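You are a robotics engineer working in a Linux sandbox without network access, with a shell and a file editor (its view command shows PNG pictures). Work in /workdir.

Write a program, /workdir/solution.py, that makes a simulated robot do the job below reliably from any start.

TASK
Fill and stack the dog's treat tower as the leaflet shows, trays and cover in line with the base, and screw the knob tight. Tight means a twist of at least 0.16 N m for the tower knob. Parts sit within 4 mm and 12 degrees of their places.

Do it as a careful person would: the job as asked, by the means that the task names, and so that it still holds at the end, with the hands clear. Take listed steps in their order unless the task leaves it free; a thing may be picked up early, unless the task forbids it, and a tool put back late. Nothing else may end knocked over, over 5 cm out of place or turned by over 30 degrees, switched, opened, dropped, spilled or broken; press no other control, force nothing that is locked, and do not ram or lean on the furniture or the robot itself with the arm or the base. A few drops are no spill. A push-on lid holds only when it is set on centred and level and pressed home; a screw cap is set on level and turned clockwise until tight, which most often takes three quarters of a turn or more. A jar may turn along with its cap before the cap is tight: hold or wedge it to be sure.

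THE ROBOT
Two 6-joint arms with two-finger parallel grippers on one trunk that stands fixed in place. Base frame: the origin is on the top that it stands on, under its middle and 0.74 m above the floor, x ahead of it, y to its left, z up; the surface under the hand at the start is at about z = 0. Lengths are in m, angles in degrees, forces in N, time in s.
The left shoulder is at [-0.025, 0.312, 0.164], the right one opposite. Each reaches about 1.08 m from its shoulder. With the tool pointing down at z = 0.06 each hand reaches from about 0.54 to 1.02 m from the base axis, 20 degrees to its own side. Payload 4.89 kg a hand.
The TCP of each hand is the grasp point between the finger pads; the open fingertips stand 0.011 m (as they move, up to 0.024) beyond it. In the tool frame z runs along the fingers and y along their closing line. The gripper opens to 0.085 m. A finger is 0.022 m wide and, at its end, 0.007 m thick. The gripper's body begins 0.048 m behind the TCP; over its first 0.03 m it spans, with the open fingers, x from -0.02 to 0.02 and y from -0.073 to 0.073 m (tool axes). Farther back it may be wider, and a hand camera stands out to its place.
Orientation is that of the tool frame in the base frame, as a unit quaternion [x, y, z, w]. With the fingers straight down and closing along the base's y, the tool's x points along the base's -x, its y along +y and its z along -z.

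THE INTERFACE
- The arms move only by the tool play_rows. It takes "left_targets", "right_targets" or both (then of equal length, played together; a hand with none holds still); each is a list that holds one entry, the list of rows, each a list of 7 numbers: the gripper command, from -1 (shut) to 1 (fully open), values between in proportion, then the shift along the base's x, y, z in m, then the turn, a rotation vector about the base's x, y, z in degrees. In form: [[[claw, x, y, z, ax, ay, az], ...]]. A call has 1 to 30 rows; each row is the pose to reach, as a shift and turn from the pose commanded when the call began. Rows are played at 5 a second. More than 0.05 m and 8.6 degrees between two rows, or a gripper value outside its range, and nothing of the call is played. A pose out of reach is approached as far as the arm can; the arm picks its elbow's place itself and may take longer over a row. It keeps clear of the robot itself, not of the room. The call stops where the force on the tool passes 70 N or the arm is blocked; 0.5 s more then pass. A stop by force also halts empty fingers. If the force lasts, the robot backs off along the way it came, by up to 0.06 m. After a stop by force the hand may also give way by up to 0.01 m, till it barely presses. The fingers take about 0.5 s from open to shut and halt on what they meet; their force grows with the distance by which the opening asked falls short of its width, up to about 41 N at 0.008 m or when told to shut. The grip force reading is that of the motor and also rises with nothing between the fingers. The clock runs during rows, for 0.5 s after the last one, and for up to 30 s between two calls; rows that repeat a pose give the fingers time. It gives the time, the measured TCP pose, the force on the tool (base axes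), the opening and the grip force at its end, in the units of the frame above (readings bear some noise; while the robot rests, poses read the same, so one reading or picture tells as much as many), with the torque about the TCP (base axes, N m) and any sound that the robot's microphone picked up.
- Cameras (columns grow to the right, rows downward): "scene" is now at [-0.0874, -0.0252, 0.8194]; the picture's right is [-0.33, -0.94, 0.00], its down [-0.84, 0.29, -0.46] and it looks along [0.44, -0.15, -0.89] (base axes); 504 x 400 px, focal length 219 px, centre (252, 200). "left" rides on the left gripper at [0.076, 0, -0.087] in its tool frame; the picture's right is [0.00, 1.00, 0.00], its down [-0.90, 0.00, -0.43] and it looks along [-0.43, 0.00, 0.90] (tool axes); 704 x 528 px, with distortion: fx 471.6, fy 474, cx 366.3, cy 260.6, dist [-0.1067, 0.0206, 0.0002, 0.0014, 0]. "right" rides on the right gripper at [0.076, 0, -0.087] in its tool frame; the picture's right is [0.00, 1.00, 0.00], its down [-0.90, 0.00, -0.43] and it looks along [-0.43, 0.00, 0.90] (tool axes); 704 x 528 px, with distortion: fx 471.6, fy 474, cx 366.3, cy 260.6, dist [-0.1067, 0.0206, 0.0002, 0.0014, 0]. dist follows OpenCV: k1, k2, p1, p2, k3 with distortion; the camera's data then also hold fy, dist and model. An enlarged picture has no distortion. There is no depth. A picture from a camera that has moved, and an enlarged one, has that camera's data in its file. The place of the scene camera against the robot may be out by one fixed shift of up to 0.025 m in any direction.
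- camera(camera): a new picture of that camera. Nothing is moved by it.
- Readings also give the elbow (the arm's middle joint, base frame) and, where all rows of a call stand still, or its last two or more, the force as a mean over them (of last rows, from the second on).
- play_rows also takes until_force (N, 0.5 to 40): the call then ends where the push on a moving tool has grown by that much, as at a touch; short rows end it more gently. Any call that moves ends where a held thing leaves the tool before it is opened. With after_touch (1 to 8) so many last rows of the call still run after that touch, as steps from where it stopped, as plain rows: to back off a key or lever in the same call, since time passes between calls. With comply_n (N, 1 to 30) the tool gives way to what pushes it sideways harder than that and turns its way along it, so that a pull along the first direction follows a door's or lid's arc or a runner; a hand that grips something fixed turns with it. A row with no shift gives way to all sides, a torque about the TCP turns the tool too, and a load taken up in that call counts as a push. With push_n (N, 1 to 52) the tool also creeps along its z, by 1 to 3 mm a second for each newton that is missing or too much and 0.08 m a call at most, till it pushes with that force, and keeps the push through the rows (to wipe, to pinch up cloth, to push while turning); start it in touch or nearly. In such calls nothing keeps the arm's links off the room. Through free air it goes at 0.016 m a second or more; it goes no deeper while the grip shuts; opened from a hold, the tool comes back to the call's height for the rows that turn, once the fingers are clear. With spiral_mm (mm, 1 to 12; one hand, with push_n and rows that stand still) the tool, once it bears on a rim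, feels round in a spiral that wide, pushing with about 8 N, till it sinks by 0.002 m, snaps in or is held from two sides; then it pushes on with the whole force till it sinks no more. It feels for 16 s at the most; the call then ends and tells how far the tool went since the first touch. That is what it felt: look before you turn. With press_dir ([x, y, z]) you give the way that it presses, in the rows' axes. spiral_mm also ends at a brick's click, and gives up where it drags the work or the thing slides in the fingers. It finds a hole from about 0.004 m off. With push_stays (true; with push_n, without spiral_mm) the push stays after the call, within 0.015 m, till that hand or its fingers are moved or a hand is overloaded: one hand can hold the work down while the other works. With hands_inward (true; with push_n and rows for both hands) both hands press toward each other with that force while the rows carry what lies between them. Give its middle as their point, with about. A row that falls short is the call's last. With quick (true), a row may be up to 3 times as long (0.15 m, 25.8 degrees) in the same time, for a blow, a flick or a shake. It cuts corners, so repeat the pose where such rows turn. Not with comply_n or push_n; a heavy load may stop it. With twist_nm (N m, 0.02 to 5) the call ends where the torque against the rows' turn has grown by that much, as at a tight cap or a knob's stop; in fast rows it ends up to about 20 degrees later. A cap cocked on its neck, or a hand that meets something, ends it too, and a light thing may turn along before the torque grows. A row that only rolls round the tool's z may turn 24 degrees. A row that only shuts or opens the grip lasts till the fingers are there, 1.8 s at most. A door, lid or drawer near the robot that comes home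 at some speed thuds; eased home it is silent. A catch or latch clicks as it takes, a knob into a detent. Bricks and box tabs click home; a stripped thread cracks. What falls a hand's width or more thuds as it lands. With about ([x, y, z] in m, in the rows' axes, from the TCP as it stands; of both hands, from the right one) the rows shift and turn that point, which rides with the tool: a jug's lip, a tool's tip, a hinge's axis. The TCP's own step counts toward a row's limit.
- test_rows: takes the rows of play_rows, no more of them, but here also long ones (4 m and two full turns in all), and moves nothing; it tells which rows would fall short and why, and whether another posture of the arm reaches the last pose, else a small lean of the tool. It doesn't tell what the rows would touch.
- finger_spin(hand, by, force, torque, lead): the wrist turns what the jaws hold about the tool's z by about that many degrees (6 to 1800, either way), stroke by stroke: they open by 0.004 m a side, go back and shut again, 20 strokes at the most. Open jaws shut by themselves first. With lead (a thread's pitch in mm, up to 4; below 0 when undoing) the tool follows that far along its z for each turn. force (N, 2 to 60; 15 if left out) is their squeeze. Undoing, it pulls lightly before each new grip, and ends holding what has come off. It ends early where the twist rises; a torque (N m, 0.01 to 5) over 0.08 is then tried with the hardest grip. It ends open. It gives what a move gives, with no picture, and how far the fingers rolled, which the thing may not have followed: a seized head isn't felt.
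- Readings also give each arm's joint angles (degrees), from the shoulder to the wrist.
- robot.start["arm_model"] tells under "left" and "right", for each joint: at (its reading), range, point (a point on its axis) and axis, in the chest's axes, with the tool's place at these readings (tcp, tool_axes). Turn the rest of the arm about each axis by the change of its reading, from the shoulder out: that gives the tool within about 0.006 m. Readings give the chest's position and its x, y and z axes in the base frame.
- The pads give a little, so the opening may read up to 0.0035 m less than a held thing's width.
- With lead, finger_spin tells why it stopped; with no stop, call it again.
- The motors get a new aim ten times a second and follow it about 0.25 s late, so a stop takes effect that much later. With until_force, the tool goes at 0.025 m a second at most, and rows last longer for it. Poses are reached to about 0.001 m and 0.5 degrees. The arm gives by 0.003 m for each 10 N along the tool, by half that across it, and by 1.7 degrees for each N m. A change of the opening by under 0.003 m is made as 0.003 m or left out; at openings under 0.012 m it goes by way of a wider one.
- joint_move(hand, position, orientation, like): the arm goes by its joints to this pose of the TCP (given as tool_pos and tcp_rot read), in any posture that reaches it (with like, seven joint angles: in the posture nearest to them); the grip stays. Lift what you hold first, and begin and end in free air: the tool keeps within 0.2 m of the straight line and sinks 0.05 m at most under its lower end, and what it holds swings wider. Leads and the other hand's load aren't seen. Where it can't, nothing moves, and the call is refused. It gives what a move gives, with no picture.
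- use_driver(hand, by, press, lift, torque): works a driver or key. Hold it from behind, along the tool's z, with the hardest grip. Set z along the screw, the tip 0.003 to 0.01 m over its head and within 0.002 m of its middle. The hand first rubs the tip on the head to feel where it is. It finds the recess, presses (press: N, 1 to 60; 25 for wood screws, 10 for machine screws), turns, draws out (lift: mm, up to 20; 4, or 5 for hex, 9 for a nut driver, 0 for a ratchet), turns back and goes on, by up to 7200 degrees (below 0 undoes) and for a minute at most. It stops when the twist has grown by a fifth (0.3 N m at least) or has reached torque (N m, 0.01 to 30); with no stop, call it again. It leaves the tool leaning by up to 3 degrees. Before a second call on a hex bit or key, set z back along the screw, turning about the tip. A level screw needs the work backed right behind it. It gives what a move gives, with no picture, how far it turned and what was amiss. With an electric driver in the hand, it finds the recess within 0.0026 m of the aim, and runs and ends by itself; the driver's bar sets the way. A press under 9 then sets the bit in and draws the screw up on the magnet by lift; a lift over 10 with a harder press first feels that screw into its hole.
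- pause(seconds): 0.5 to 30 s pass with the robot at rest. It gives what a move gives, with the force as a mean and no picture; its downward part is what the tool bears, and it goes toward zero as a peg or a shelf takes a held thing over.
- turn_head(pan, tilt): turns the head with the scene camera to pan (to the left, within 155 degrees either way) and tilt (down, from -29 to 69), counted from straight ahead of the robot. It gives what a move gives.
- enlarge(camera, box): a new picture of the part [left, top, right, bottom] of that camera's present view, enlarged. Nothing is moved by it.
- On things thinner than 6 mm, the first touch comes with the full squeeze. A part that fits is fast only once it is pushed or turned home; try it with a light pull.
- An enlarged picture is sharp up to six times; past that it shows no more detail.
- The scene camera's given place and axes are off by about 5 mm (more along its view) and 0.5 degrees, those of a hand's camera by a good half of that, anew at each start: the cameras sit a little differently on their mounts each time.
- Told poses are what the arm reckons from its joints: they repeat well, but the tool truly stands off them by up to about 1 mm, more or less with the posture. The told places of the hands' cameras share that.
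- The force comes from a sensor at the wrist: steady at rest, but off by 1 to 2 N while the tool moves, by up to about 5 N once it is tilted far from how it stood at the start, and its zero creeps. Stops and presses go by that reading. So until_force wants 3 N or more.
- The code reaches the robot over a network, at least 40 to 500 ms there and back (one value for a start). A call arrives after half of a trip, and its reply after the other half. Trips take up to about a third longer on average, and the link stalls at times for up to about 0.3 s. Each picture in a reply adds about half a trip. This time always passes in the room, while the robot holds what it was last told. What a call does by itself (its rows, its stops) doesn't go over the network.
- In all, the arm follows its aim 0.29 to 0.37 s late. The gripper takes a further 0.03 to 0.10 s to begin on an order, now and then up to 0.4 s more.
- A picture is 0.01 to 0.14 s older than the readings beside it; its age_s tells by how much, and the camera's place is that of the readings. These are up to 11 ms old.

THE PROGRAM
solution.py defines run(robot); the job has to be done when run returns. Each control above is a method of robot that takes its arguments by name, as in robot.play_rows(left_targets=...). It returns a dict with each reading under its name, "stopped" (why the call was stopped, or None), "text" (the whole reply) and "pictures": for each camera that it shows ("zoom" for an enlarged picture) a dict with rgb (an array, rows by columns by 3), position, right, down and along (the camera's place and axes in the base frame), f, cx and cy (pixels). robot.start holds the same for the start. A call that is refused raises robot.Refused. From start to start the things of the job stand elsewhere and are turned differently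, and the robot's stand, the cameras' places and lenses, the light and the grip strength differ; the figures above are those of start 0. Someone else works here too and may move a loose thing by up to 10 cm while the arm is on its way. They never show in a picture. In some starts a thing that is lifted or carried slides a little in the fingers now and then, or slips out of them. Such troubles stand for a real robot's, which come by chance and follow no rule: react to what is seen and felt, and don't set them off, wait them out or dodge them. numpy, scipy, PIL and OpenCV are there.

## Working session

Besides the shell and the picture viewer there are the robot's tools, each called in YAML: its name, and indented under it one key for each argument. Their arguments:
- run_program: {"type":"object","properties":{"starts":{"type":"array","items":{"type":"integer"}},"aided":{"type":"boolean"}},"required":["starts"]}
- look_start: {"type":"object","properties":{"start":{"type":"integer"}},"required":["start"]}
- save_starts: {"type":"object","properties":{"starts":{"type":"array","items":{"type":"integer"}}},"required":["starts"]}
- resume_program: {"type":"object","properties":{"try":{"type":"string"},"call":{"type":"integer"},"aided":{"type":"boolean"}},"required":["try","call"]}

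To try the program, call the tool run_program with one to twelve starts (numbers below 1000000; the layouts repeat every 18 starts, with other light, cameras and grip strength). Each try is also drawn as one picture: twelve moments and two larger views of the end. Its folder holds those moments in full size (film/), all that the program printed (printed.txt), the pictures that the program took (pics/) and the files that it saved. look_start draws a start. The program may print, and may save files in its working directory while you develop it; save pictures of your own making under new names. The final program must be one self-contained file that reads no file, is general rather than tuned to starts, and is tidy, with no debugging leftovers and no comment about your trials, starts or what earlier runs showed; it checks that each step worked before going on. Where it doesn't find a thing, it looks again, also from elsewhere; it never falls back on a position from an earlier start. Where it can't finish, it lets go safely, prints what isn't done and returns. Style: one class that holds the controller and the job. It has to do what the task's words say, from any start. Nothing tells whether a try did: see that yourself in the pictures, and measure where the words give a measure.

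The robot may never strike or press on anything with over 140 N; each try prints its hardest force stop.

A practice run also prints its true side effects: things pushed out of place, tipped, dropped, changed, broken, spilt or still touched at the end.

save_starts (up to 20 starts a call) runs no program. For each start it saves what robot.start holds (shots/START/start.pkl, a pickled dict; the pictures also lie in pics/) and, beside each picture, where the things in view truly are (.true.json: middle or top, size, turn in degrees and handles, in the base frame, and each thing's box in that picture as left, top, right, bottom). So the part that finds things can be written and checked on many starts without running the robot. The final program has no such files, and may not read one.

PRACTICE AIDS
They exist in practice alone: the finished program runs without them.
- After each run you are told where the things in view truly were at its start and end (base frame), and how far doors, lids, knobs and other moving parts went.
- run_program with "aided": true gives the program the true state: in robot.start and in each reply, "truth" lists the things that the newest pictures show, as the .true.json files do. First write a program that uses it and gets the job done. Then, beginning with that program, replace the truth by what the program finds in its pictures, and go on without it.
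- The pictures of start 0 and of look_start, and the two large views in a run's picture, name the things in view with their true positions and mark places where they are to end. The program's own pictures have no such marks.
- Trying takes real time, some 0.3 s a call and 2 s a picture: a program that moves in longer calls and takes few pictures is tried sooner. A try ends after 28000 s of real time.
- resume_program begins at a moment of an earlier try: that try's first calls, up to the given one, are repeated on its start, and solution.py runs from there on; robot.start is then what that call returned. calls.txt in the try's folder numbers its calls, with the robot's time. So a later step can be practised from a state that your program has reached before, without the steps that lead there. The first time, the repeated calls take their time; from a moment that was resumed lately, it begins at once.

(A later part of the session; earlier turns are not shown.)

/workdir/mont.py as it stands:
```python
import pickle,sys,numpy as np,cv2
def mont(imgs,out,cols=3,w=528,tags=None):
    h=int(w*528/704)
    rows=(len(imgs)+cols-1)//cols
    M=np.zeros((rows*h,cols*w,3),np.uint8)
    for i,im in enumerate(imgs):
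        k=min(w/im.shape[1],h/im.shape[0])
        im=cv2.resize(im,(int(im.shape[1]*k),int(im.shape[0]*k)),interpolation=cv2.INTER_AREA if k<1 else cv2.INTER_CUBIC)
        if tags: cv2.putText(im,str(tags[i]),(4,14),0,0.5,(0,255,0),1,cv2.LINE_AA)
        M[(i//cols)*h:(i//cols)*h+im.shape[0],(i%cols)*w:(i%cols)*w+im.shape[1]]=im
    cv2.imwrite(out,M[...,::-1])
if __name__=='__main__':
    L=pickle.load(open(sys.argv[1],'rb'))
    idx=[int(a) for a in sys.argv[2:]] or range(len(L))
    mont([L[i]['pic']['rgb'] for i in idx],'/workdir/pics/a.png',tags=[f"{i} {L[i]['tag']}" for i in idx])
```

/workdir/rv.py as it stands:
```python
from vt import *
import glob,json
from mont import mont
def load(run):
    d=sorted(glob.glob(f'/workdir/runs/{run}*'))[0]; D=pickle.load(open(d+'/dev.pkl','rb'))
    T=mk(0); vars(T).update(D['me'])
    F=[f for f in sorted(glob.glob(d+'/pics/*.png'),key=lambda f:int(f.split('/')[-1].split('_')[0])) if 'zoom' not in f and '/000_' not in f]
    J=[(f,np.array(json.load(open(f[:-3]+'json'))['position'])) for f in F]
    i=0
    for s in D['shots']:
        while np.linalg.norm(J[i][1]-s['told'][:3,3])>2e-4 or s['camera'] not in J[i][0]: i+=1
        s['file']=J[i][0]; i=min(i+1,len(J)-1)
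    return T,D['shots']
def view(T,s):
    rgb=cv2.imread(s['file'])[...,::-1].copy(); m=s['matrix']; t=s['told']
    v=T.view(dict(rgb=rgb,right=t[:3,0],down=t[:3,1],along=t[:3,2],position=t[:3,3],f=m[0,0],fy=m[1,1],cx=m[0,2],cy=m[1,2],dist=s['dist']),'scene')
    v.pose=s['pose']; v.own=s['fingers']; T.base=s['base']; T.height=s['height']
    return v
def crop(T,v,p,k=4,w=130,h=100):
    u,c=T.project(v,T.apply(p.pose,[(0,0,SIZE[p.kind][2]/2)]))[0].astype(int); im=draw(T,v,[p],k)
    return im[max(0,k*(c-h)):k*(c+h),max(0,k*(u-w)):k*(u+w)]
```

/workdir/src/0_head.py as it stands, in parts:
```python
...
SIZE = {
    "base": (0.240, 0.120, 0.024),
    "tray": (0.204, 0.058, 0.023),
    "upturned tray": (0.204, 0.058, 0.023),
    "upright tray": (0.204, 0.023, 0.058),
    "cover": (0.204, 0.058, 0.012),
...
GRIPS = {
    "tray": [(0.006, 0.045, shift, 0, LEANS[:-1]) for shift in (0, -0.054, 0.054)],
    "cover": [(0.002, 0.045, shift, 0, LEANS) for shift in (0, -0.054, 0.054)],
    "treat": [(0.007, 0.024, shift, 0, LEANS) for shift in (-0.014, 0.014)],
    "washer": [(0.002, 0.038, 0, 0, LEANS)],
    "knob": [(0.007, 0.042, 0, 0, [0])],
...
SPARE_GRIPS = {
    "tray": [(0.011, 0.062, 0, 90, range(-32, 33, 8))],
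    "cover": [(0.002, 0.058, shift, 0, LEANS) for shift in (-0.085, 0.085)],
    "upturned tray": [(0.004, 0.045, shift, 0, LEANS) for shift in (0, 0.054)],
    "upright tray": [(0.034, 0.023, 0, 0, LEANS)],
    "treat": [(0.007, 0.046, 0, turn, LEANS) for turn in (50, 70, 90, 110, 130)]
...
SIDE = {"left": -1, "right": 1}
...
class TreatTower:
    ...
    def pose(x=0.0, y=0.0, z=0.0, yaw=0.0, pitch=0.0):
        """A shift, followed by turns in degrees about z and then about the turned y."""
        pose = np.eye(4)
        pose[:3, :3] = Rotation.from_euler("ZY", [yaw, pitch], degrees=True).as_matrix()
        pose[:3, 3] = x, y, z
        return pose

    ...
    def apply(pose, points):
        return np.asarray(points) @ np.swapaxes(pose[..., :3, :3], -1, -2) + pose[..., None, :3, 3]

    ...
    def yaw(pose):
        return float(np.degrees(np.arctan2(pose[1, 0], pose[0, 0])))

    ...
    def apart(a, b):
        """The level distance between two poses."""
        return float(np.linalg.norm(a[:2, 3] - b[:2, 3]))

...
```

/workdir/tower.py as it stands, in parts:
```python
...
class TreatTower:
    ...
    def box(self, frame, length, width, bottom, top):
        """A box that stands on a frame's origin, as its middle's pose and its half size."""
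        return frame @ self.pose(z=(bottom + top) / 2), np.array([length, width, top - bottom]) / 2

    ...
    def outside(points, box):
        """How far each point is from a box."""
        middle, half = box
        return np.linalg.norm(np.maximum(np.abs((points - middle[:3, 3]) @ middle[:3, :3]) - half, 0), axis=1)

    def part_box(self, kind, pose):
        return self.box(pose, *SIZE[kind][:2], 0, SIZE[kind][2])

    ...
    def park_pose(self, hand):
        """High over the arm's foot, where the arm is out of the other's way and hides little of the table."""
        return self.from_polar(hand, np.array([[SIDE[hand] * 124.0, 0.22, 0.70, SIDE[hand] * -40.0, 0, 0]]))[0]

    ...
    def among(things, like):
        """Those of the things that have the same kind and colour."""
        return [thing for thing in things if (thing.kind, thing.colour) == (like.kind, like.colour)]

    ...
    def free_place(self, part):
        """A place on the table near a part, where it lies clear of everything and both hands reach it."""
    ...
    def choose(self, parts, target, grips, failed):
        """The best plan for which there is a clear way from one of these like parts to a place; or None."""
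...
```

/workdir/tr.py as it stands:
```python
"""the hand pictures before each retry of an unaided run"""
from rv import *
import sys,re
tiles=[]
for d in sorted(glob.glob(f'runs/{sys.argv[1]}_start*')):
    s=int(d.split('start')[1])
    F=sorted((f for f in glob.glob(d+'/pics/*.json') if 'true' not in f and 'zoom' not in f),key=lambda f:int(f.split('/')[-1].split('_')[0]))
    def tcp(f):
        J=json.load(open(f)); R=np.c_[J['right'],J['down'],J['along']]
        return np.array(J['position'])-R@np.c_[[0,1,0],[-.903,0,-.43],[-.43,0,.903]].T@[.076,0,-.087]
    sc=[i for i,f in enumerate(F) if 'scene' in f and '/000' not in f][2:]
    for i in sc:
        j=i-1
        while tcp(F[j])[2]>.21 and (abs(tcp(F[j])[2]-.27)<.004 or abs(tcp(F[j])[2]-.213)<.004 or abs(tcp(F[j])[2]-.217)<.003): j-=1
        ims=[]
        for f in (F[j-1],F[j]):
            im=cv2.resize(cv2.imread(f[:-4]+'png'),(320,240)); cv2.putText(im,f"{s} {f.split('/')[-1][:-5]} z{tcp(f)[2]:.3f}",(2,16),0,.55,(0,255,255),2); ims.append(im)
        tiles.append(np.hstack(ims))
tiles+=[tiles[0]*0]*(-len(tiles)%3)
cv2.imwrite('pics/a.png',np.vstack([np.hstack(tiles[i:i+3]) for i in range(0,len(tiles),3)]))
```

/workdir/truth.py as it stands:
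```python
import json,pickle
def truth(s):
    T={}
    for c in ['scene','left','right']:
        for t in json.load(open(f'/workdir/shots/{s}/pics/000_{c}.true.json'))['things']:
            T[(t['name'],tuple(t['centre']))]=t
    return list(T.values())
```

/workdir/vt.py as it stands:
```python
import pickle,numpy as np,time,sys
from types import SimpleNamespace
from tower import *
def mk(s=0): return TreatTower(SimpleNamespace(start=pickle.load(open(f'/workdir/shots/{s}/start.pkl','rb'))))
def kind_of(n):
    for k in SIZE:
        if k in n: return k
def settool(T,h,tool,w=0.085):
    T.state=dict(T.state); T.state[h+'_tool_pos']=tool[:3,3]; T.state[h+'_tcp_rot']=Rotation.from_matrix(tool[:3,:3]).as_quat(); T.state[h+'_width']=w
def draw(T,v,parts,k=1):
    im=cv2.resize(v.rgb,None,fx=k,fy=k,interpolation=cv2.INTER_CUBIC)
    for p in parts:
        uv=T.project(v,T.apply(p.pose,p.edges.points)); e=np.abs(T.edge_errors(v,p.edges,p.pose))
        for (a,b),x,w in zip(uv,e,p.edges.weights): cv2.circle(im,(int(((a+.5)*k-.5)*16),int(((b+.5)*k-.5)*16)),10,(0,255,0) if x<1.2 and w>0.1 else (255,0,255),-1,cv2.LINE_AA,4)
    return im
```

View /workdir/pics/a.png

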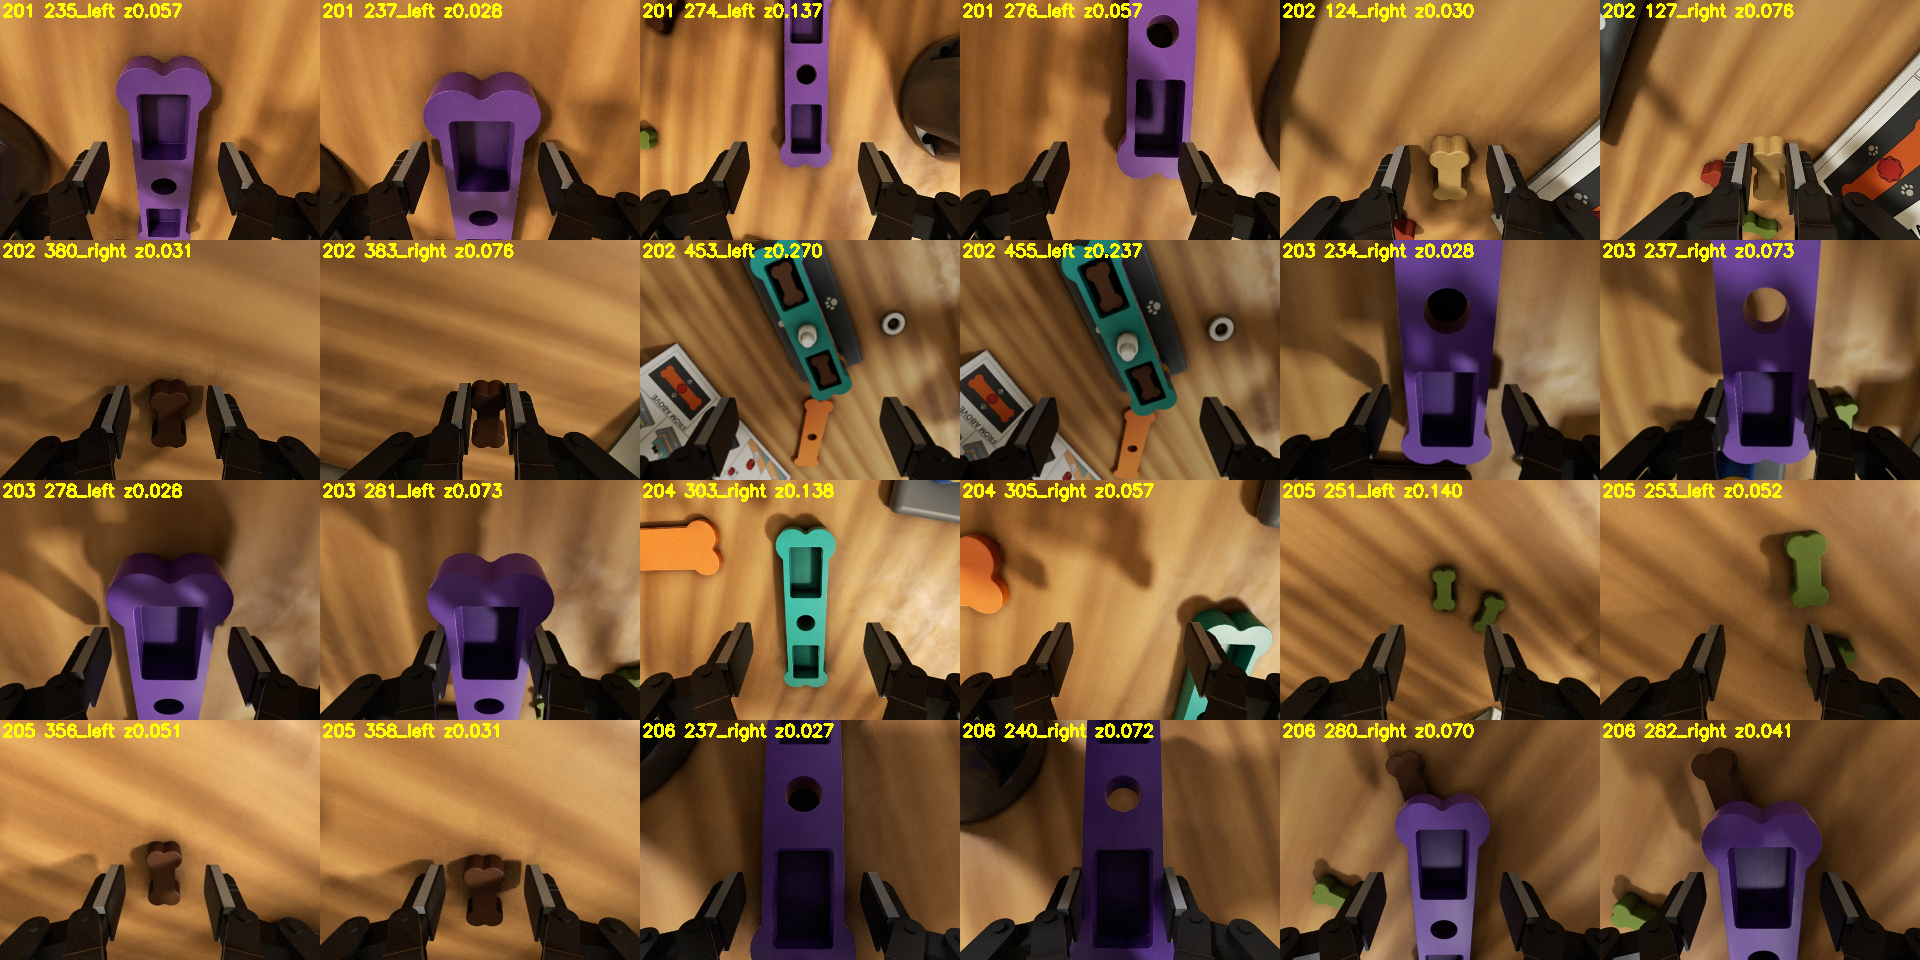

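```bash
cd /workdir; nproc; cat > mc1.py <<'E'
from rv import *
import sys,copy
from multiprocessing import Pool
SV={}
for d in sorted(glob.glob('runs/0[34]*/dev.pkl')):
    s=int(d.split('start')[1].split('/')[0])
    if d.split('/')[1][:3] not in('036','037','038','041','042') or s%18 in SV: continue
    D=pickle.load(open(d,'rb')); sv=D['saves'][min(D['saves'])]
    if len(sv['loose'])==15: SV[s%18]=sv
T=mk(0); T.note=lambda *a,**k:None
def gaps(p):
    P=T.apply(p.pose,T.outlines[p.kind].points[::3]); P[:,2]=0.005
    foot=min(np.linalg.norm(P[:,:2]-f[:2],axis=1).min() for f in T.foot.values())-.075
    mast=np.linalg.norm(P[:,:2],axis=1).min()-.046
    leaf=T.outside(P,T.box(T.leaflet@T.pose(y=.0965),.42,.193,0,.2)).min()
    base=T.outside(P,T.part_box('base',T.base)).min()
    return np.array([foot,mast,leaf,base])
def setup(k):
    vars(T).update(copy.deepcopy(SV[k])); T.held=None
    for h in SIDE: T.rest[h]=T.park_pose(h)
def one(seed):
    r=np.random.default_rng(seed); setup(r.choice(sorted(SV))); i=r.integers(15); st=T.todo[i]
    p0=T.among(T.loose,st)[r.integers(len(T.among(T.loose,st)))]
    for _ in range(200):
        p=SimpleNamespace(kind=st.kind,colour=st.colour,pose=T.pose(*(p0.pose[:2,3]+r.normal(0,.06,2)),0,T.yaw(p0.pose)+r.normal(0,40)))
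        g=gaps(p)
        if np.all(g>(.02,.02,.015,.025)) and np.all(p.pose[:2,3]>T.table[0]+.1) and np.all(p.pose[:2,3]<T.table[1]-.1): break
    if np.all(g>(.11,.1,.07,.06)): return seed,'far'
    top=st.tray or st; T.height=top.place[2,3]+SIZE[top.kind][2] if st.kind not in('washer','knob') else .128
    T.loose=[p]
    if T.choose([p],T.base@st.place,GRIPS[p.kind],[]): return seed,'direct'
    pl=T.choose([p],T.free_place(p),GRIPS[p.kind]+SPARE_GRIPS.get(p.kind,[]),[])
    return seed,('NONE' if pl is None else 'aside' if pl.info[3]>.002 else 'tight'),st.kind,p.pose[:2,3].round(3).tolist(),round(T.yaw(p.pose)),(g*1e3).round().tolist(),pl and round(float(pl.info[3])*1e3)
if __name__=='__main__':
    G={}
    for k in SV:
        setup(k)
        for p in T.loose: G.setdefault(p.kind,[]).append(gaps(p))
    print(len(SV),'layouts; least real gaps foot, mast, leaflet, base')
    for k in G: print(k,(np.sort(G[k],0)[:3].T*1e3).round().tolist(),flush=True)
    import collections; C=collections.Counter()
    for o in Pool(2).imap(one,range(int(sys.argv[1]),int(sys.argv[2]))):
        C[o[1]]+=1
        if o[1] in('NONE','tight'): print(*o,flush=True)
    print(C)
E
OMP_NUM_THREADS=1 OPENBLAS_NUM_THREADS=1 timeout 570 python3 mc1.py 0 900
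```

```text
2
18 layouts; least real gaps foot, mast, leaflet, base
tray [[32.0, 39.0, 41.0], [51.0, 54.0, 72.0], [65.0, 95.0, 99.0], [26.0, 27.0, 31.0]]
cover [[268.0, 274.0, 276.0], [370.0, 372.0, 376.0], [43.0, 47.0, 49.0], [44.0, 54.0, 69.0]]
washer [[25.0, 210.0, 228.0], [114.0, 201.0, 237.0], [37.0, 49.0, 51.0], [30.0, 40.0, 43.0]]
treat [[45.0, 61.0, 82.0], [60.0, 65.0, 70.0], [18.0, 22.0, 24.0], [14.0, 31.0, 34.0]]
knob [[143.0, 167.0, 250.0], [95.0, 124.0, 262.0], [45.0, 53.0, 57.0], [27.0, 40.0, 42.0]]
Counter({'far': 480, 'direct': 404, 'aside': 16})
```

```bash
cd /workdir; cat > mc2.py <<'E'
from mc1 import *
def gap(p,q):
    return min(T.outside(T.apply(a.pose,T.outlines[a.kind].points[::3]*[1,1,0]+[0,0,.004]),T.part_box(b.kind,b.pose)).min() for a,b in((p,q),(q,p)))
def whole(seed):
    r=np.random.default_rng(seed); setup(r.choice(sorted(SV))); B=T.base; out=[]
    while True:
        T.base=T.pose(r.uniform(.17,.35),B[1,3]+r.normal(0,.03),0,r.uniform(-180,180))
        g=gaps(SimpleNamespace(kind='base',pose=T.base))
        if g[1]>.02 and g[0]>.05 and g[2]>.03: break
    L=[]
    for p0 in T.loose:
        for k in range(3000):
            p=SimpleNamespace(kind=p0.kind,colour=p0.colour,pose=T.pose(*(p0.pose[:2,3]+r.normal(0,.04+k*1e-4,2)),0,T.yaw(p0.pose)+r.normal(0,40)))
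            if np.all(gaps(p)>(.025,.04,.015,.02)) and np.all(p.pose[:2,3]>T.table[0]+.12) and np.all(p.pose[:2,3]<T.table[1]-.12) and all(T.apart(p.pose,q.pose)>.25 or gap(p,q)>.015 for q in L): break
        L.append(p)
    T.loose=L
    for st in T.todo:
        if st.kind in('tray','cover'): T.height=st.place[2,3]+SIZE[st.kind][2]
        ps=T.among(T.loose,st); pl=T.choose(ps,T.base@st.place,GRIPS[st.kind],[])
        if pl is None:
            p=ps[0]; a=T.choose([p],T.free_place(p),GRIPS[p.kind]+SPARE_GRIPS.get(p.kind,[]),[])
            info=(st.colour,st.kind,p.pose[:2,3].round(3).tolist(),round(T.yaw(p.pose)),(gaps(p)*1e3).round().tolist(),a and round(float(a.info[3])*1e3))
            if a: p.pose=a.target; pl=T.choose([p],T.base@st.place,GRIPS[st.kind],[])
            out.append(('NONE' if a is None else 'NOPUT' if pl is None else 'aside' if a.info[3]>.002 else 'tight',)+info)
        gone=pl.part if pl else ps[0]; T.loose=[q for q in T.loose if q is not gone]
    return seed,T.base[:2,3].round(3).tolist(),round(T.yaw(T.base)),out
if __name__=='__main__':
    m=[]
    for k in SV:
        setup(k); m+=[gap(p,q) for i,p in enumerate(T.loose) for q in T.loose[:i]]
    print('real gaps',(np.sort(m)[:12]*1e3).round(),flush=True)
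    for o in Pool(2).imap(whole,range(int(sys.argv[1]),int(sys.argv[2]))): print(*o,flush=True)
E
OMP_NUM_THREADS=1 OPENBLAS_NUM_THREADS=1 nohup python3 mc2.py 0 200 > mc2.txt 2>&1 &
sleep 120; cat mc2.txt
```

```text
real gaps [19. 20. 20. 21. 21. 21. 21. 22. 22. 23. 23. 23.]
0 [0.219, 0.031] -174 [('aside', 'red', 'treat', [0.549, -0.294], 153, [408.0, 554.0, 30.0, 321.0], 20)]
1 [0.341, -0.111] 162 []
2 [0.224, -0.001] -147 []
3 [0.213, -0.02] 30 []
4 [0.262, -0.001] -151 []
5 [0.315, 0.148] -77 []
6 [0.232, -0.197] -45 []
7 [0.331, 0.063] -99 []
8 [0.348, 0.115] 104 [('aside', 'yellow', 'tray', [0.184, 0.487], 111, [42.0, 388.0, 338.0, 177.0], 20)]
9 [0.222, 0.073] 100 [('aside', 'orange', 'cover', [0.627, 0.455], 15, [390.0, 628.0, 30.0, 345.0], 14)]
10 [0.207, -0.074] -126 []
11 [0.26, -0.025] -170 []
12 [0.34, 0.126] -115 []
13 [0.324, 0.064] -86 [('aside', 'red', 'treat', [0.182, -0.208], 83, [146.0, 209.0, 330.0, 151.0], 20)]
14 [0.235, -0.109] 130 []
15 [0.317, -0.007] -164 []
16 [0.248, 0.068] -55 [('aside', 'red', 'treat', [0.149, -0.334], 165, [30.0, 300.0, 438.0, 281.0], 20)]
```

run_program:
  starts: [212,213,214,215,216,217,300,301,302,303,304,305]

```text
start 212: the program ran to its end; ended at 1187 s after 437 calls; force stops 0; side effects: none; picture: runs/045_start212/film.png
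truly, at the start (base frame, m): tower base middle [0.267, -0.051, 0.077], turned -1.0 degrees; blue swing tray middle [0.35, -0.311, 0.012], turned -86.0 degrees; beige bone treat middle [0.456, -0.38, 0.008], turned 158.0 degrees; beige bone treat middle [0.32, 0.055, 0.008], turned 10.0 degrees; yellow swing tray middle [0.135, 0.18, 0.012], turned 131.0 degrees; red bone treat middle [0.468, -0.245, 0.008], turned -98.0 degrees; red bone treat middle [0.469, -0.504, 0.008], turned 167.0 degrees; purple swing tray middle [0.139, -0.254, 0.012], turned 125.0 degrees; green bone treat middle [0.492, -0.322, 0.008], turned 86.0 degrees; teal swing tray middle [0.307, 0.243, 0.012], turned -76.0 degrees; brown bone treat middle [0.412, -0.164, 0.008], turned 152.0 degrees; brown bone treat middle [0.476, -0.115, 0.008], turned -99.0 degrees; orange tower cover middle [0.599, 0.25, 0.006], turned -56.0 degrees; thick washer middle [0.489, 0.013, 0.005], turned -65.0 degrees; tower knob middle [0.439, 0.095, 0.014], turned 140.0 degrees; leaflet middle [0.678, -0.113, 0.133], turned -86.0 degrees
truly, at the end (base frame, m): tower base middle [0.267, -0.049, 0.077], turned -1.0 degrees; blue swing tray middle [0.267, -0.049, 0.036], turned -1.0 degrees; yellow swing tray middle [0.267, -0.049, 0.059], turned 179.0 degrees; purple swing tray middle [0.266, -0.05, 0.082], turned 180.0 degrees; teal swing tray middle [0.267, -0.05, 0.105], turned 180.0 degrees; orange tower cover middle [0.266, -0.049, 0.122], turned 0.0 degrees; thick washer middle [0.267, -0.049, 0.133], turned -66.0 degrees; tower knob middle [0.267, -0.049, 0.153], turned 134.0 degrees
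The tower is filled and stacked, and its knob is tight.

start 213: the program ran to its end; ended at 908 s after 392 calls; force stops 0; side effects: none; picture: runs/045_start213/film.png
truly, at the start (base frame, m): tower base middle [0.199, 0.011, 0.077], turned 177.0 degrees; blue swing tray middle [0.431, -0.317, 0.012], turned -116.0 degrees; beige bone treat middle [0.416, -0.056, 0.008], turned -82.0 degrees; beige bone treat middle [0.403, 0.025, 0.008], turned -45.0 degrees; yellow swing tray middle [0.167, 0.224, 0.012], turned 151.0 degrees; red bone treat middle [0.588, -0.322, 0.008], turned 151.0 degrees; red bone treat middle [0.535, -0.285, 0.008], turned 90.0 degrees; purple swing tray middle [0.251, -0.326, 0.012], turned -83.0 degrees; green bone treat middle [0.527, -0.468, 0.008], turned -108.0 degrees; green bone treat middle [0.503, 0.128, 0.008], turned -179.0 degrees; teal swing tray middle [0.332, 0.263, 0.012], turned -98.0 degrees; brown bone treat middle [0.13, -0.209, 0.008], turned -171.0 degrees; brown bone treat middle [0.236, -0.16, 0.008], turned -89.0 degrees; orange tower cover middle [0.56, 0.247, 0.006], turned -3.0 degrees; thick washer middle [0.51, -0.028, 0.005], turned -4.0 degrees; tower knob middle [0.486, -0.145, 0.014], turned 120.0 degrees
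truly, at the end (base frame, m): tower base middle [0.198, 0.011, 0.077], turned 177.0 degrees; blue swing tray middle [0.198, 0.01, 0.036], turned 177.0 degrees; yellow swing tray middle [0.199, 0.011, 0.059], turned 177.0 degrees; red bone treat middle [0.141, 0.014, 0.059], turned -4.0 degrees; purple swing tray middle [0.198, 0.01, 0.082], turned -3.0 degrees; teal swing tray middle [0.199, 0.01, 0.105], turned 177.0 degrees; brown bone treat middle [0.257, 0.008, 0.105], turned 176.0 degrees; brown bone treat middle [0.141, 0.012, 0.105], turned -2.0 degrees; orange tower cover middle [0.199, 0.01, 0.122], turned -3.0 degrees; thick washer middle [0.199, 0.011, 0.133], turned -5.0 degrees; tower knob middle [0.198, 0.011, 0.153], turned 132.0 degrees
The tower is filled and stacked, and its knob is tight.

start 214: the program ran to its end; ended at 1249 s after 498 calls; force stops 0; side effects: none; picture: runs/045_start214/film.png
truly, at the start (base frame, m): tower base middle [0.209, 0.036, 0.077], turned -70.0 degrees; blue swing tray middle [0.261, -0.425, 0.012], turned -97.0 degrees; beige bone treat middle [0.389, 0.006, 0.008], turned 150.0 degrees; beige bone treat middle [0.487, 0.054, 0.008], turned -126.0 degrees; yellow swing tray middle [0.047, 0.262, 0.012], turned -4.0 degrees; red bone treat middle [0.576, -0.393, 0.008], turned -130.0 degrees; red bone treat middle [0.232, -0.192, 0.008], turned -170.0 degrees; purple swing tray middle [0.095, -0.219, 0.012], turned -76.0 degrees; green bone treat middle [0.458, -0.403, 0.008], turned 73.0 degrees; green bone treat middle [0.348, -0.061, 0.008], turned 92.0 degrees; teal swing tray middle [0.277, 0.323, 0.012], turned -71.0 degrees; brown bone treat middle [0.363, -0.3, 0.008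], turned -142.0 degrees; brown bone treat middle [0.542, -0.26, 0.008], turned -3.0 degrees; orange tower cover middle [0.441, 0.243, 0.006], turned 106.0 degrees; thick washer middle [0.396, 0.092, 0.005], turned -143.0 degrees; tower knob middle [0.421, -0.149, 0.014], turned -58.0 degrees
truly, at the end (base frame, m): tower base middle [0.209, 0.035, 0.077], turned -70.0 degrees; blue swing tray middle [0.208, 0.035, 0.036], turned -70.0 degrees; yellow swing tray middle [0.208, 0.035, 0.059], turned -70.0 degrees; purple swing tray middle [0.208, 0.035, 0.082], turned -70.0 degrees; teal swing tray middle [0.208, 0.036, 0.105], turned -70.0 degrees; orange tower cover middle [0.208, 0.036, 0.122], turned 109.0 degrees; thick washer middle [0.208, 0.035, 0.133], turned -139.0 degrees; tower knob middle [0.209, 0.035, 0.153], turned -82.0 degrees
The tower is filled and stacked, and its knob is tight.

start 215: the program ran to its end; ended at 927 s after 397 calls; force stops 0; side effects: none; picture: runs/045_start215/film.png
truly, at the start (base frame, m): tower base middle [0.282, 0.071, 0.077], turned -125.0 degrees; blue swing tray middle [0.354, -0.241, 0.012], turned -93.0 degrees; beige bone treat middle [0.437, -0.161, 0.008], turned 180.0 degrees; beige bone treat middle [0.465, -0.103, 0.008], turned -94.0 degrees; yellow swing tray middle [0.193, 0.292, 0.012], turned 8.0 degrees; red bone treat middle [0.451, 0.018, 0.008], turned 107.0 degrees; red bone treat middle [0.094, -0.212, 0.008], turned -67.0 degrees; purple swing tray middle [0.264, -0.217, 0.012], turned -89.0 degrees; green bone treat middle [0.093, -0.136, 0.008], turned -37.0 degrees; green bone treat middle [0.536, -0.103, 0.008], turned 168.0 degrees; teal swing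 tray middle [0.378, 0.327, 0.012], turned -92.0 degrees; brown bone treat middle [0.564, -0.224, 0.008], turned -5.0 degrees; brown bone treat middle [0.448, 0.191, 0.008], turned -123.0 degrees; orange tower cover middle [0.559, 0.391, 0.006], turned 18.0 degrees; thick washer middle [0.519, 0.184, 0.005], turned -109.0 degrees; tower knob middle [0.444, 0.115, 0.014], turned -115.0 degrees
truly, at the end (base frame, m): tower base middle [0.282, 0.071, 0.077], turned -125.0 degrees; blue swing tray middle [0.282, 0.07, 0.036], turned -125.0 degrees; yellow swing tray middle [0.282, 0.07, 0.059], turned 55.0 degrees; purple swing tray middle [0.282, 0.07, 0.082], turned -125.0 degrees; teal swing tray middle [0.283, 0.071, 0.105], turned -125.0 degrees; orange tower cover middle [0.282, 0.07, 0.122], turned 55.0 degrees; thick washer middle [0.282, 0.07, 0.133], turned -109.0 degrees; tower knob middle [0.282, 0.071, 0.153], turned -72.0 degrees
The tower is filled and stacked, and its knob is tight.

start 216: the program ran to its end; ended at 1211 s after 458 calls; force stops 0; side effects: none; picture: runs/045_start216/film.png
truly, at the start (base frame, m): tower base middle [0.237, -0.122, 0.077], turned 38.0 degrees; blue swing tray middle [0.336, -0.509, 0.012], turned -95.0 degrees; beige bone treat middle [0.495, -0.429, 0.008], turned 167.0 degrees; beige bone treat middle [0.438, -0.026, 0.008], turned -168.0 degrees; yellow swing tray middle [0.195, 0.089, 0.012], turned 164.0 degrees; red bone treat middle [0.28, -0.289, 0.008], turned -108.0 degrees; red bone treat middle [0.6, -0.484, 0.008], turned -99.0 degrees; purple swing tray middle [0.196, -0.453, 0.012], turned -97.0 degrees; green bone treat middle [0.503, -0.504, 0.008], turned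 -29.0 degrees; green bone treat middle [0.429, -0.662, 0.008], turned 93.0 degrees; teal swing tray middle [0.355, 0.148, 0.012], turned -93.0 degrees; brown bone treat middle [0.492, -0.121, 0.008], turned -142.0 degrees; brown bone treat middle [0.503, -0.288, 0.008], turned 66.0 degrees; orange tower cover middle [0.451, 0.171, 0.006], turned -96.0 degrees; thick washer middle [0.521, -0.053, 0.005], turned -7.0 degrees; tower knob middle [0.417, -0.195, 0.014], turned -111.0 degrees
truly, at the end (base frame, m): tower base middle [0.237, -0.121, 0.077], turned 38.0 degrees; blue swing tray middle [0.237, -0.121, 0.036], turned -142.0 degrees; yellow swing tray middle [0.237, -0.122, 0.059], turned -142.0 degrees; purple swing tray middle [0.236, -0.121, 0.082], turned 38.0 degrees; teal swing tray middle [0.237, -0.121, 0.105], turned -142.0 degrees; orange tower cover middle [0.237, -0.122, 0.122], turned -142.0 degrees; thick washer middle [0.237, -0.122, 0.133], turned -12.0 degrees; tower knob middle [0.237, -0.121, 0.153], turned -97.0 degrees
The tower is filled and stacked, and its knob is tight.

start 217: the program ran to its end; ended at 1076 s after 410 calls; force stops 0; side effects: none; picture: runs/045_start217/film.png
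truly, at the start (base frame, m): tower base middle [0.261, -0.03, 0.077], turned -85.0 degrees; blue swing tray middle [0.305, -0.275, 0.012], turned -88.0 degrees; beige bone treat middle [0.112, -0.07, 0.008], turned -165.0 degrees; beige bone treat middle [0.134, 0.011, 0.008], turned -51.0 degrees; yellow swing tray middle [0.073, 0.228, 0.012], turned -141.0 degrees; red bone treat middle [0.398, -0.304, 0.008], turned -138.0 degrees; red bone treat middle [0.381, -0.389, 0.008], turned 35.0 degrees; purple swing tray middle [0.213, -0.304, 0.012], turned -86.0 degrees; green bone treat middle [0.268, -0.461, 0.008], turned -131.0 degrees; green bone treat middle [0.512, -0.371, 0.008], turned 139.0 degrees; teal swing tray middle [0.267, 0.277, 0.012], turned -86.0 degrees; brown bone treat middle [0.471, -0.166, 0.008], turned 141.0 degrees; brown bone treat middle [0.388, -0.076, 0.008], turned 114.0 degrees; orange tower cover middle [0.519, 0.313, 0.006], turned -16.0 degrees; thick washer middle [0.401, -0.228, 0.005], turned -162.0 degrees; tower knob middle [0.396, 0.054, 0.014], turned -170.0 degrees
truly, at the end (base frame, m): tower base middle [0.26, -0.029, 0.077], turned -85.0 degrees; blue swing tray middle [0.26, -0.03, 0.036], turned -85.0 degrees; yellow swing tray middle [0.261, -0.029, 0.059], turned -85.0 degrees; purple swing tray middle [0.261, -0.029, 0.082], turned -86.0 degrees; teal swing tray middle [0.261, -0.03, 0.105], turned -84.0 degrees; orange tower cover middle [0.26, -0.03, 0.122], turned -84.0 degrees; thick washer middle [0.26, -0.03, 0.133], turned -156.0 degrees; tower knob middle [0.26, -0.029, 0.153], turned -175.0 degrees
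The tower is filled and stacked, and its knob is tight.

start 300: the program ran to its end; ended at 1297 s after 475 calls; force stops 0; side effects: none; picture: runs/045_start300/film.png
truly, at the start (base frame, m): tower base middle [0.246, 0.156, 0.077], turned -128.0 degrees; blue swing tray middle [0.399, -0.16, 0.012], turned -90.0 degrees; beige bone treat middle [0.599, -0.267, 0.008], turned 98.0 degrees; beige bone treat middle [0.263, -0.022, 0.008], turned 96.0 degrees; yellow swing tray middle [0.201, 0.461, 0.012], turned 103.0 degrees; red bone treat middle [0.495, -0.265, 0.008], turned -57.0 degrees; red bone treat middle [0.35, -0.318, 0.008], turned 7.0 degrees; purple swing tray middle [0.199, -0.211, 0.012], turned 36.0 degrees; green bone treat middle [0.506, -0.013, 0.008], turned 65.0 degrees; green bone treat middle [0.421, 0.011, 0.008], turned 3.0 degrees; teal swing tray middle [0.335, 0.45, 0.012], turned -104.0 degrees; brown bone treat middle [0.563, -0.112, 0.008], turned 69.0 degrees; brown bone treat middle [0.542, -0.192, 0.008], turned 34.0 degrees; orange tower cover middle [0.494, 0.413, 0.006], turned -91.0 degrees; thick washer middle [0.491, 0.144, 0.005], turned -6.0 degrees; tower knob middle [0.323, -0.067, 0.014], turned 163.0 degrees
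truly, at the end (base frame, m): tower base middle [0.246, 0.156, 0.077], turned -128.0 degrees; blue swing tray middle [0.246, 0.157, 0.036], turned -127.0 degrees; yellow swing tray middle [0.245, 0.157, 0.059], turned -128.0 degrees; purple swing tray middle [0.246, 0.156, 0.082], turned 52.0 degrees; teal swing tray middle [0.246, 0.157, 0.105], turned -127.0 degrees; orange tower cover middle [0.246, 0.156, 0.122], turned -128.0 degrees; thick washer middle [0.246, 0.156, 0.133], turned -24.0 degrees; tower knob middle [0.246, 0.156, 0.153], turned 142.0 degrees
The tower is filled and stacked, and its knob is tight.

start 301: the program ran to its end; ended at 1090 s after 433 calls; force stops 0; side effects: none; picture: runs/045_start301/film.png
truly, at the start (base frame, m): tower base middle [0.316, -0.051, 0.077], turned -97.0 degrees; blue swing tray middle [0.36, -0.34, 0.012], turned -93.0 degrees; beige bone treat middle [0.47, -0.214, 0.008], turned 68.0 degrees; beige bone treat middle [0.443, -0.12, 0.008], turned 24.0 degrees; yellow swing tray middle [0.145, 0.197, 0.012], turned -162.0 degrees; red bone treat middle [0.456, -0.047, 0.008], turned -31.0 degrees; red bone treat middle [0.415, -0.49, 0.008], turned -115.0 degrees; purple swing tray middle [0.116, -0.185, 0.012], turned 117.0 degrees; green bone treat middle [0.46, -0.317, 0.008], turned 96.0 degrees; green bone treat middle [0.53, -0.344, 0.008], turned -177.0 degrees; teal swing tray middle [0.326, 0.337, 0.012], turned 94.0 degrees; brown bone treat middle [0.481, -0.43, 0.008], turned -147.0 degrees; brown bone treat middle [0.62, -0.398, 0.008], turned 115.0 degrees; orange tower cover middle [0.455, 0.204, 0.006], turned 76.0 degrees; thick washer middle [0.487, 0.027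, 0.005], turned -153.0 degrees; tower knob middle [0.259, -0.249, 0.014], turned 26.0 degrees
truly, at the end (base frame, m): tower base middle [0.306, 0.029, 0.077], turned -95.0 degrees; blue swing tray middle [0.306, 0.029, 0.036], turned -94.0 degrees; yellow swing tray middle [0.305, 0.028, 0.059], turned -95.0 degrees; purple swing tray middle [0.306, 0.029, 0.082], turned 87.0 degrees; teal swing tray middle [0.305, 0.028, 0.105], turned 84.0 degrees; orange tower cover middle [0.306, 0.029, 0.122], turned 85.0 degrees; thick washer middle [0.306, 0.028, 0.133], turned -156.0 degrees; tower knob middle [0.306, 0.029, 0.153], turned 42.0 degrees
The tower is filled and stacked, and its knob is tight.

start 302: the program ran to its end; ended at 1041 s after 439 calls; force stops 0; side effects: none; picture: runs/045_start302/film.png
truly, at the start (base frame, m): tower base middle [0.267, -0.051, 0.077], turned -1.0 degrees; blue swing tray middle [0.35, -0.311, 0.012], turned -86.0 degrees; beige bone treat middle [0.456, -0.38, 0.008], turned 158.0 degrees; beige bone treat middle [0.32, 0.055, 0.008], turned 10.0 degrees; yellow swing tray middle [0.135, 0.18, 0.012], turned 131.0 degrees; red bone treat middle [0.468, -0.245, 0.008], turned -98.0 degrees; red bone treat middle [0.469, -0.504, 0.008], turned 167.0 degrees; purple swing tray middle [0.139, -0.254, 0.012], turned 125.0 degrees; green bone treat middle [0.492, -0.322, 0.008], turned 86.0 degrees; teal swing tray middle [0.307, 0.243, 0.012], turned -76.0 degrees; brown bone treat middle [0.412, -0.164, 0.008], turned 152.0 degrees; brown bone treat middle [0.476, -0.115, 0.008], turned -99.0 degrees; orange tower cover middle [0.599, 0.25, 0.006], turned -56.0 degrees; thick washer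 middle [0.489, 0.013, 0.005], turned -65.0 degrees; tower knob middle [0.439, 0.095, 0.014], turned 140.0 degrees; leaflet middle [0.678, -0.113, 0.133], turned -86.0 degrees
truly, at the end (base frame, m): tower base middle [0.268, -0.05, 0.077], turned -2.0 degrees; blue swing tray middle [0.268, -0.05, 0.036], turned -2.0 degrees; beige bone treat middle [0.325, -0.052, 0.036], turned -3.0 degrees; yellow swing tray middle [0.268, -0.05, 0.059], turned 178.0 degrees; purple swing tray middle [0.268, -0.05, 0.082], turned 179.0 degrees; teal swing tray middle [0.268, -0.05, 0.105], turned -3.0 degrees; brown bone treat middle [0.209, -0.047, 0.105], turned 177.0 degrees; brown bone treat middle [0.326, -0.052, 0.105], turned 178.0 degrees; orange tower cover middle [0.269, -0.05, 0.122], turned -2.0 degrees; thick washer middle [0.268, -0.05, 0.133], turned -67.0 degrees; tower knob middle [0.268, -0.05, 0.153], turned 132.0 degrees
The tower is filled and stacked, and its knob is tight.

start 303: the program ran to its end; ended at 1079 s after 397 calls; force stops 0; side effects: none; picture: runs/045_start303/film.png
truly, at the start (base frame, m): tower base middle [0.199, 0.011, 0.077], turned 177.0 degrees; blue swing tray middle [0.431, -0.317, 0.012], turned -116.0 degrees; beige bone treat middle [0.416, -0.056, 0.008], turned -82.0 degrees; beige bone treat middle [0.403, 0.025, 0.008], turned -45.0 degrees; yellow swing tray middle [0.167, 0.224, 0.012], turned 151.0 degrees; red bone treat middle [0.588, -0.322, 0.008], turned 151.0 degrees; red bone treat middle [0.535, -0.285, 0.008], turned 90.0 degrees; purple swing tray middle [0.251, -0.326, 0.012], turned -83.0 degrees; green bone treat middle [0.527, -0.468, 0.008], turned -108.0 degrees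; green bone treat middle [0.503, 0.128, 0.008], turned -179.0 degrees; teal swing tray middle [0.332, 0.263, 0.012], turned -98.0 degrees; brown bone treat middle [0.13, -0.209, 0.008], turned -171.0 degrees; brown bone treat middle [0.236, -0.16, 0.008], turned -89.0 degrees; orange tower cover middle [0.56, 0.247, 0.006], turned -3.0 degrees; thick washer middle [0.51, -0.028, 0.005], turned -4.0 degrees; tower knob middle [0.486, -0.145, 0.014], turned 120.0 degrees
truly, at the end (base frame, m): tower base middle [0.198, 0.01, 0.077], turned 177.0 degrees; blue swing tray middle [0.199, 0.01, 0.036], turned 178.0 degrees; yellow swing tray middle [0.198, 0.01, 0.059], turned 178.0 degrees; red bone treat middle [0.14, 0.013, 0.059], turned -3.0 degrees; purple swing tray middle [0.198, 0.01, 0.082], turned -2.0 degrees; teal swing tray middle [0.199, 0.01, 0.105], turned 178.0 degrees; brown bone treat middle [0.257, 0.009, 0.105], turned 177.0 degrees; brown bone treat middle [0.142, 0.013, 0.105], turned -1.0 degrees; orange tower cover middle [0.199, 0.01, 0.122], turned -3.0 degrees; thick washer middle [0.199, 0.01, 0.133], turned -6.0 degrees; tower knob middle [0.198, 0.01, 0.153], turned 132.0 degrees
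The tower is filled and stacked, and its knob is tight.

start 304: the program ran to its end; ended at 1056 s after 432 calls; force stops 0; side effects: none; picture: runs/045_start304/film.png
truly, at the start (base frame, m): tower base middle [0.209, 0.036, 0.077], turned -70.0 degrees; blue swing tray middle [0.261, -0.425, 0.012], turned -97.0 degrees; beige bone treat middle [0.389, 0.005, 0.008], turned 150.0 degrees; beige bone treat middle [0.487, 0.054, 0.008], turned -126.0 degrees; yellow swing tray middle [0.047, 0.262, 0.012], turned -4.0 degrees; red bone treat middle [0.575, -0.394, 0.008], turned -130.0 degrees; red bone treat middle [0.232, -0.192, 0.008], turned -170.0 degrees; purple swing tray middle [0.095, -0.219, 0.012], turned -76.0 degrees; green bone treat middle [0.458, -0.403, 0.008], turned 73.0 degrees; green bone treat middle [0.348, -0.061, 0.008], turned 92.0 degrees; teal swing tray middle [0.277, 0.323, 0.012], turned -71.0 degrees; brown bone treat middle [0.363, -0.3, 0.008], turned -142.0 degrees; brown bone treat middle [0.542, -0.26, 0.008], turned -3.0 degrees; orange tower cover middle [0.441, 0.243, 0.006], turned 106.0 degrees; thick washer middle [0.396, 0.092, 0.005], turned -143.0 degrees; tower knob middle [0.421, -0.149, 0.014], turned -58.0 degrees
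truly, at the end (base frame, m): tower base middle [0.208, 0.035, 0.077], turned -70.0 degrees; blue swing tray middle [0.208, 0.035, 0.036], turned -70.0 degrees; yellow swing tray middle [0.208, 0.035, 0.059], turned -70.0 degrees; purple swing tray middle [0.208, 0.034, 0.082], turned -70.0 degrees; teal swing tray middle [0.208, 0.035, 0.105], turned -70.0 degrees; orange tower cover middle [0.208, 0.034, 0.122], turned 110.0 degrees; thick washer middle [0.208, 0.035, 0.133], turned -139.0 degrees; tower knob middle [0.208, 0.035, 0.153], turned -180.0 degrees
The tower is filled and stacked, and its knob is tight.

start 305: the program ran to its end; ended at 909 s after 393 calls; force stops 0; side effects: none; picture: runs/045_start305/film.png
truly, at the start (base frame, m): tower base middle [0.282, 0.071, 0.077], turned -125.0 degrees; blue swing tray middle [0.354, -0.241, 0.012], turned -93.0 degrees; beige bone treat middle [0.437, -0.161, 0.008], turned 180.0 degrees; beige bone treat middle [0.465, -0.103, 0.008], turned -94.0 degrees; yellow swing tray middle [0.193, 0.292, 0.012], turned 8.0 degrees; red bone treat middle [0.451, 0.018, 0.008], turned 107.0 degrees; red bone treat middle [0.094, -0.212, 0.008], turned -67.0 degrees; purple swing tray middle [0.264, -0.217, 0.012], turned -89.0 degrees; green bone treat middle [0.093, -0.136, 0.008], turned -37.0 degrees; green bone treat middle [0.536, -0.103, 0.008], turned 168.0 degrees; teal swing tray middle [0.378, 0.327, 0.012], turned -92.0 degrees; brown bone treat middle [0.564, -0.224, 0.008], turned -5.0 degrees; brown bone treat middle [0.448, 0.191, 0.008], turned -123.0 degrees; orange tower cover middle [0.559, 0.391, 0.006], turned 18.0 degrees; thick washer middle [0.519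, 0.184, 0.005], turned -109.0 degrees; tower knob middle [0.444, 0.115, 0.014], turned -115.0 degrees
truly, at the end (base frame, m): tower base middle [0.282, 0.071, 0.077], turned -125.0 degrees; blue swing tray middle [0.282, 0.071, 0.036], turned -126.0 degrees; yellow swing tray middle [0.282, 0.071, 0.059], turned 55.0 degrees; purple swing tray middle [0.282, 0.071, 0.082], turned -124.0 degrees; teal swing tray middle [0.282, 0.072, 0.105], turned -124.0 degrees; orange tower cover middle [0.282, 0.071, 0.122], turned 56.0 degrees; thick washer middle [0.282, 0.071, 0.133], turned -114.0 degrees; tower knob middle [0.282, 0.071, 0.153], turned -80.0 degrees
The tower is filled and stacked, and its knob is tight.
```

```bash
cd /workdir && cmp solution.py final_044.py && echo same && wc -l solution.py && (grep -c . mc2.txt; grep -E "NONE|NOPUT|tight" mc2.txt | head -20; pgrep -af mc2.py)
```

```text
same
1485 solution.py
45
```

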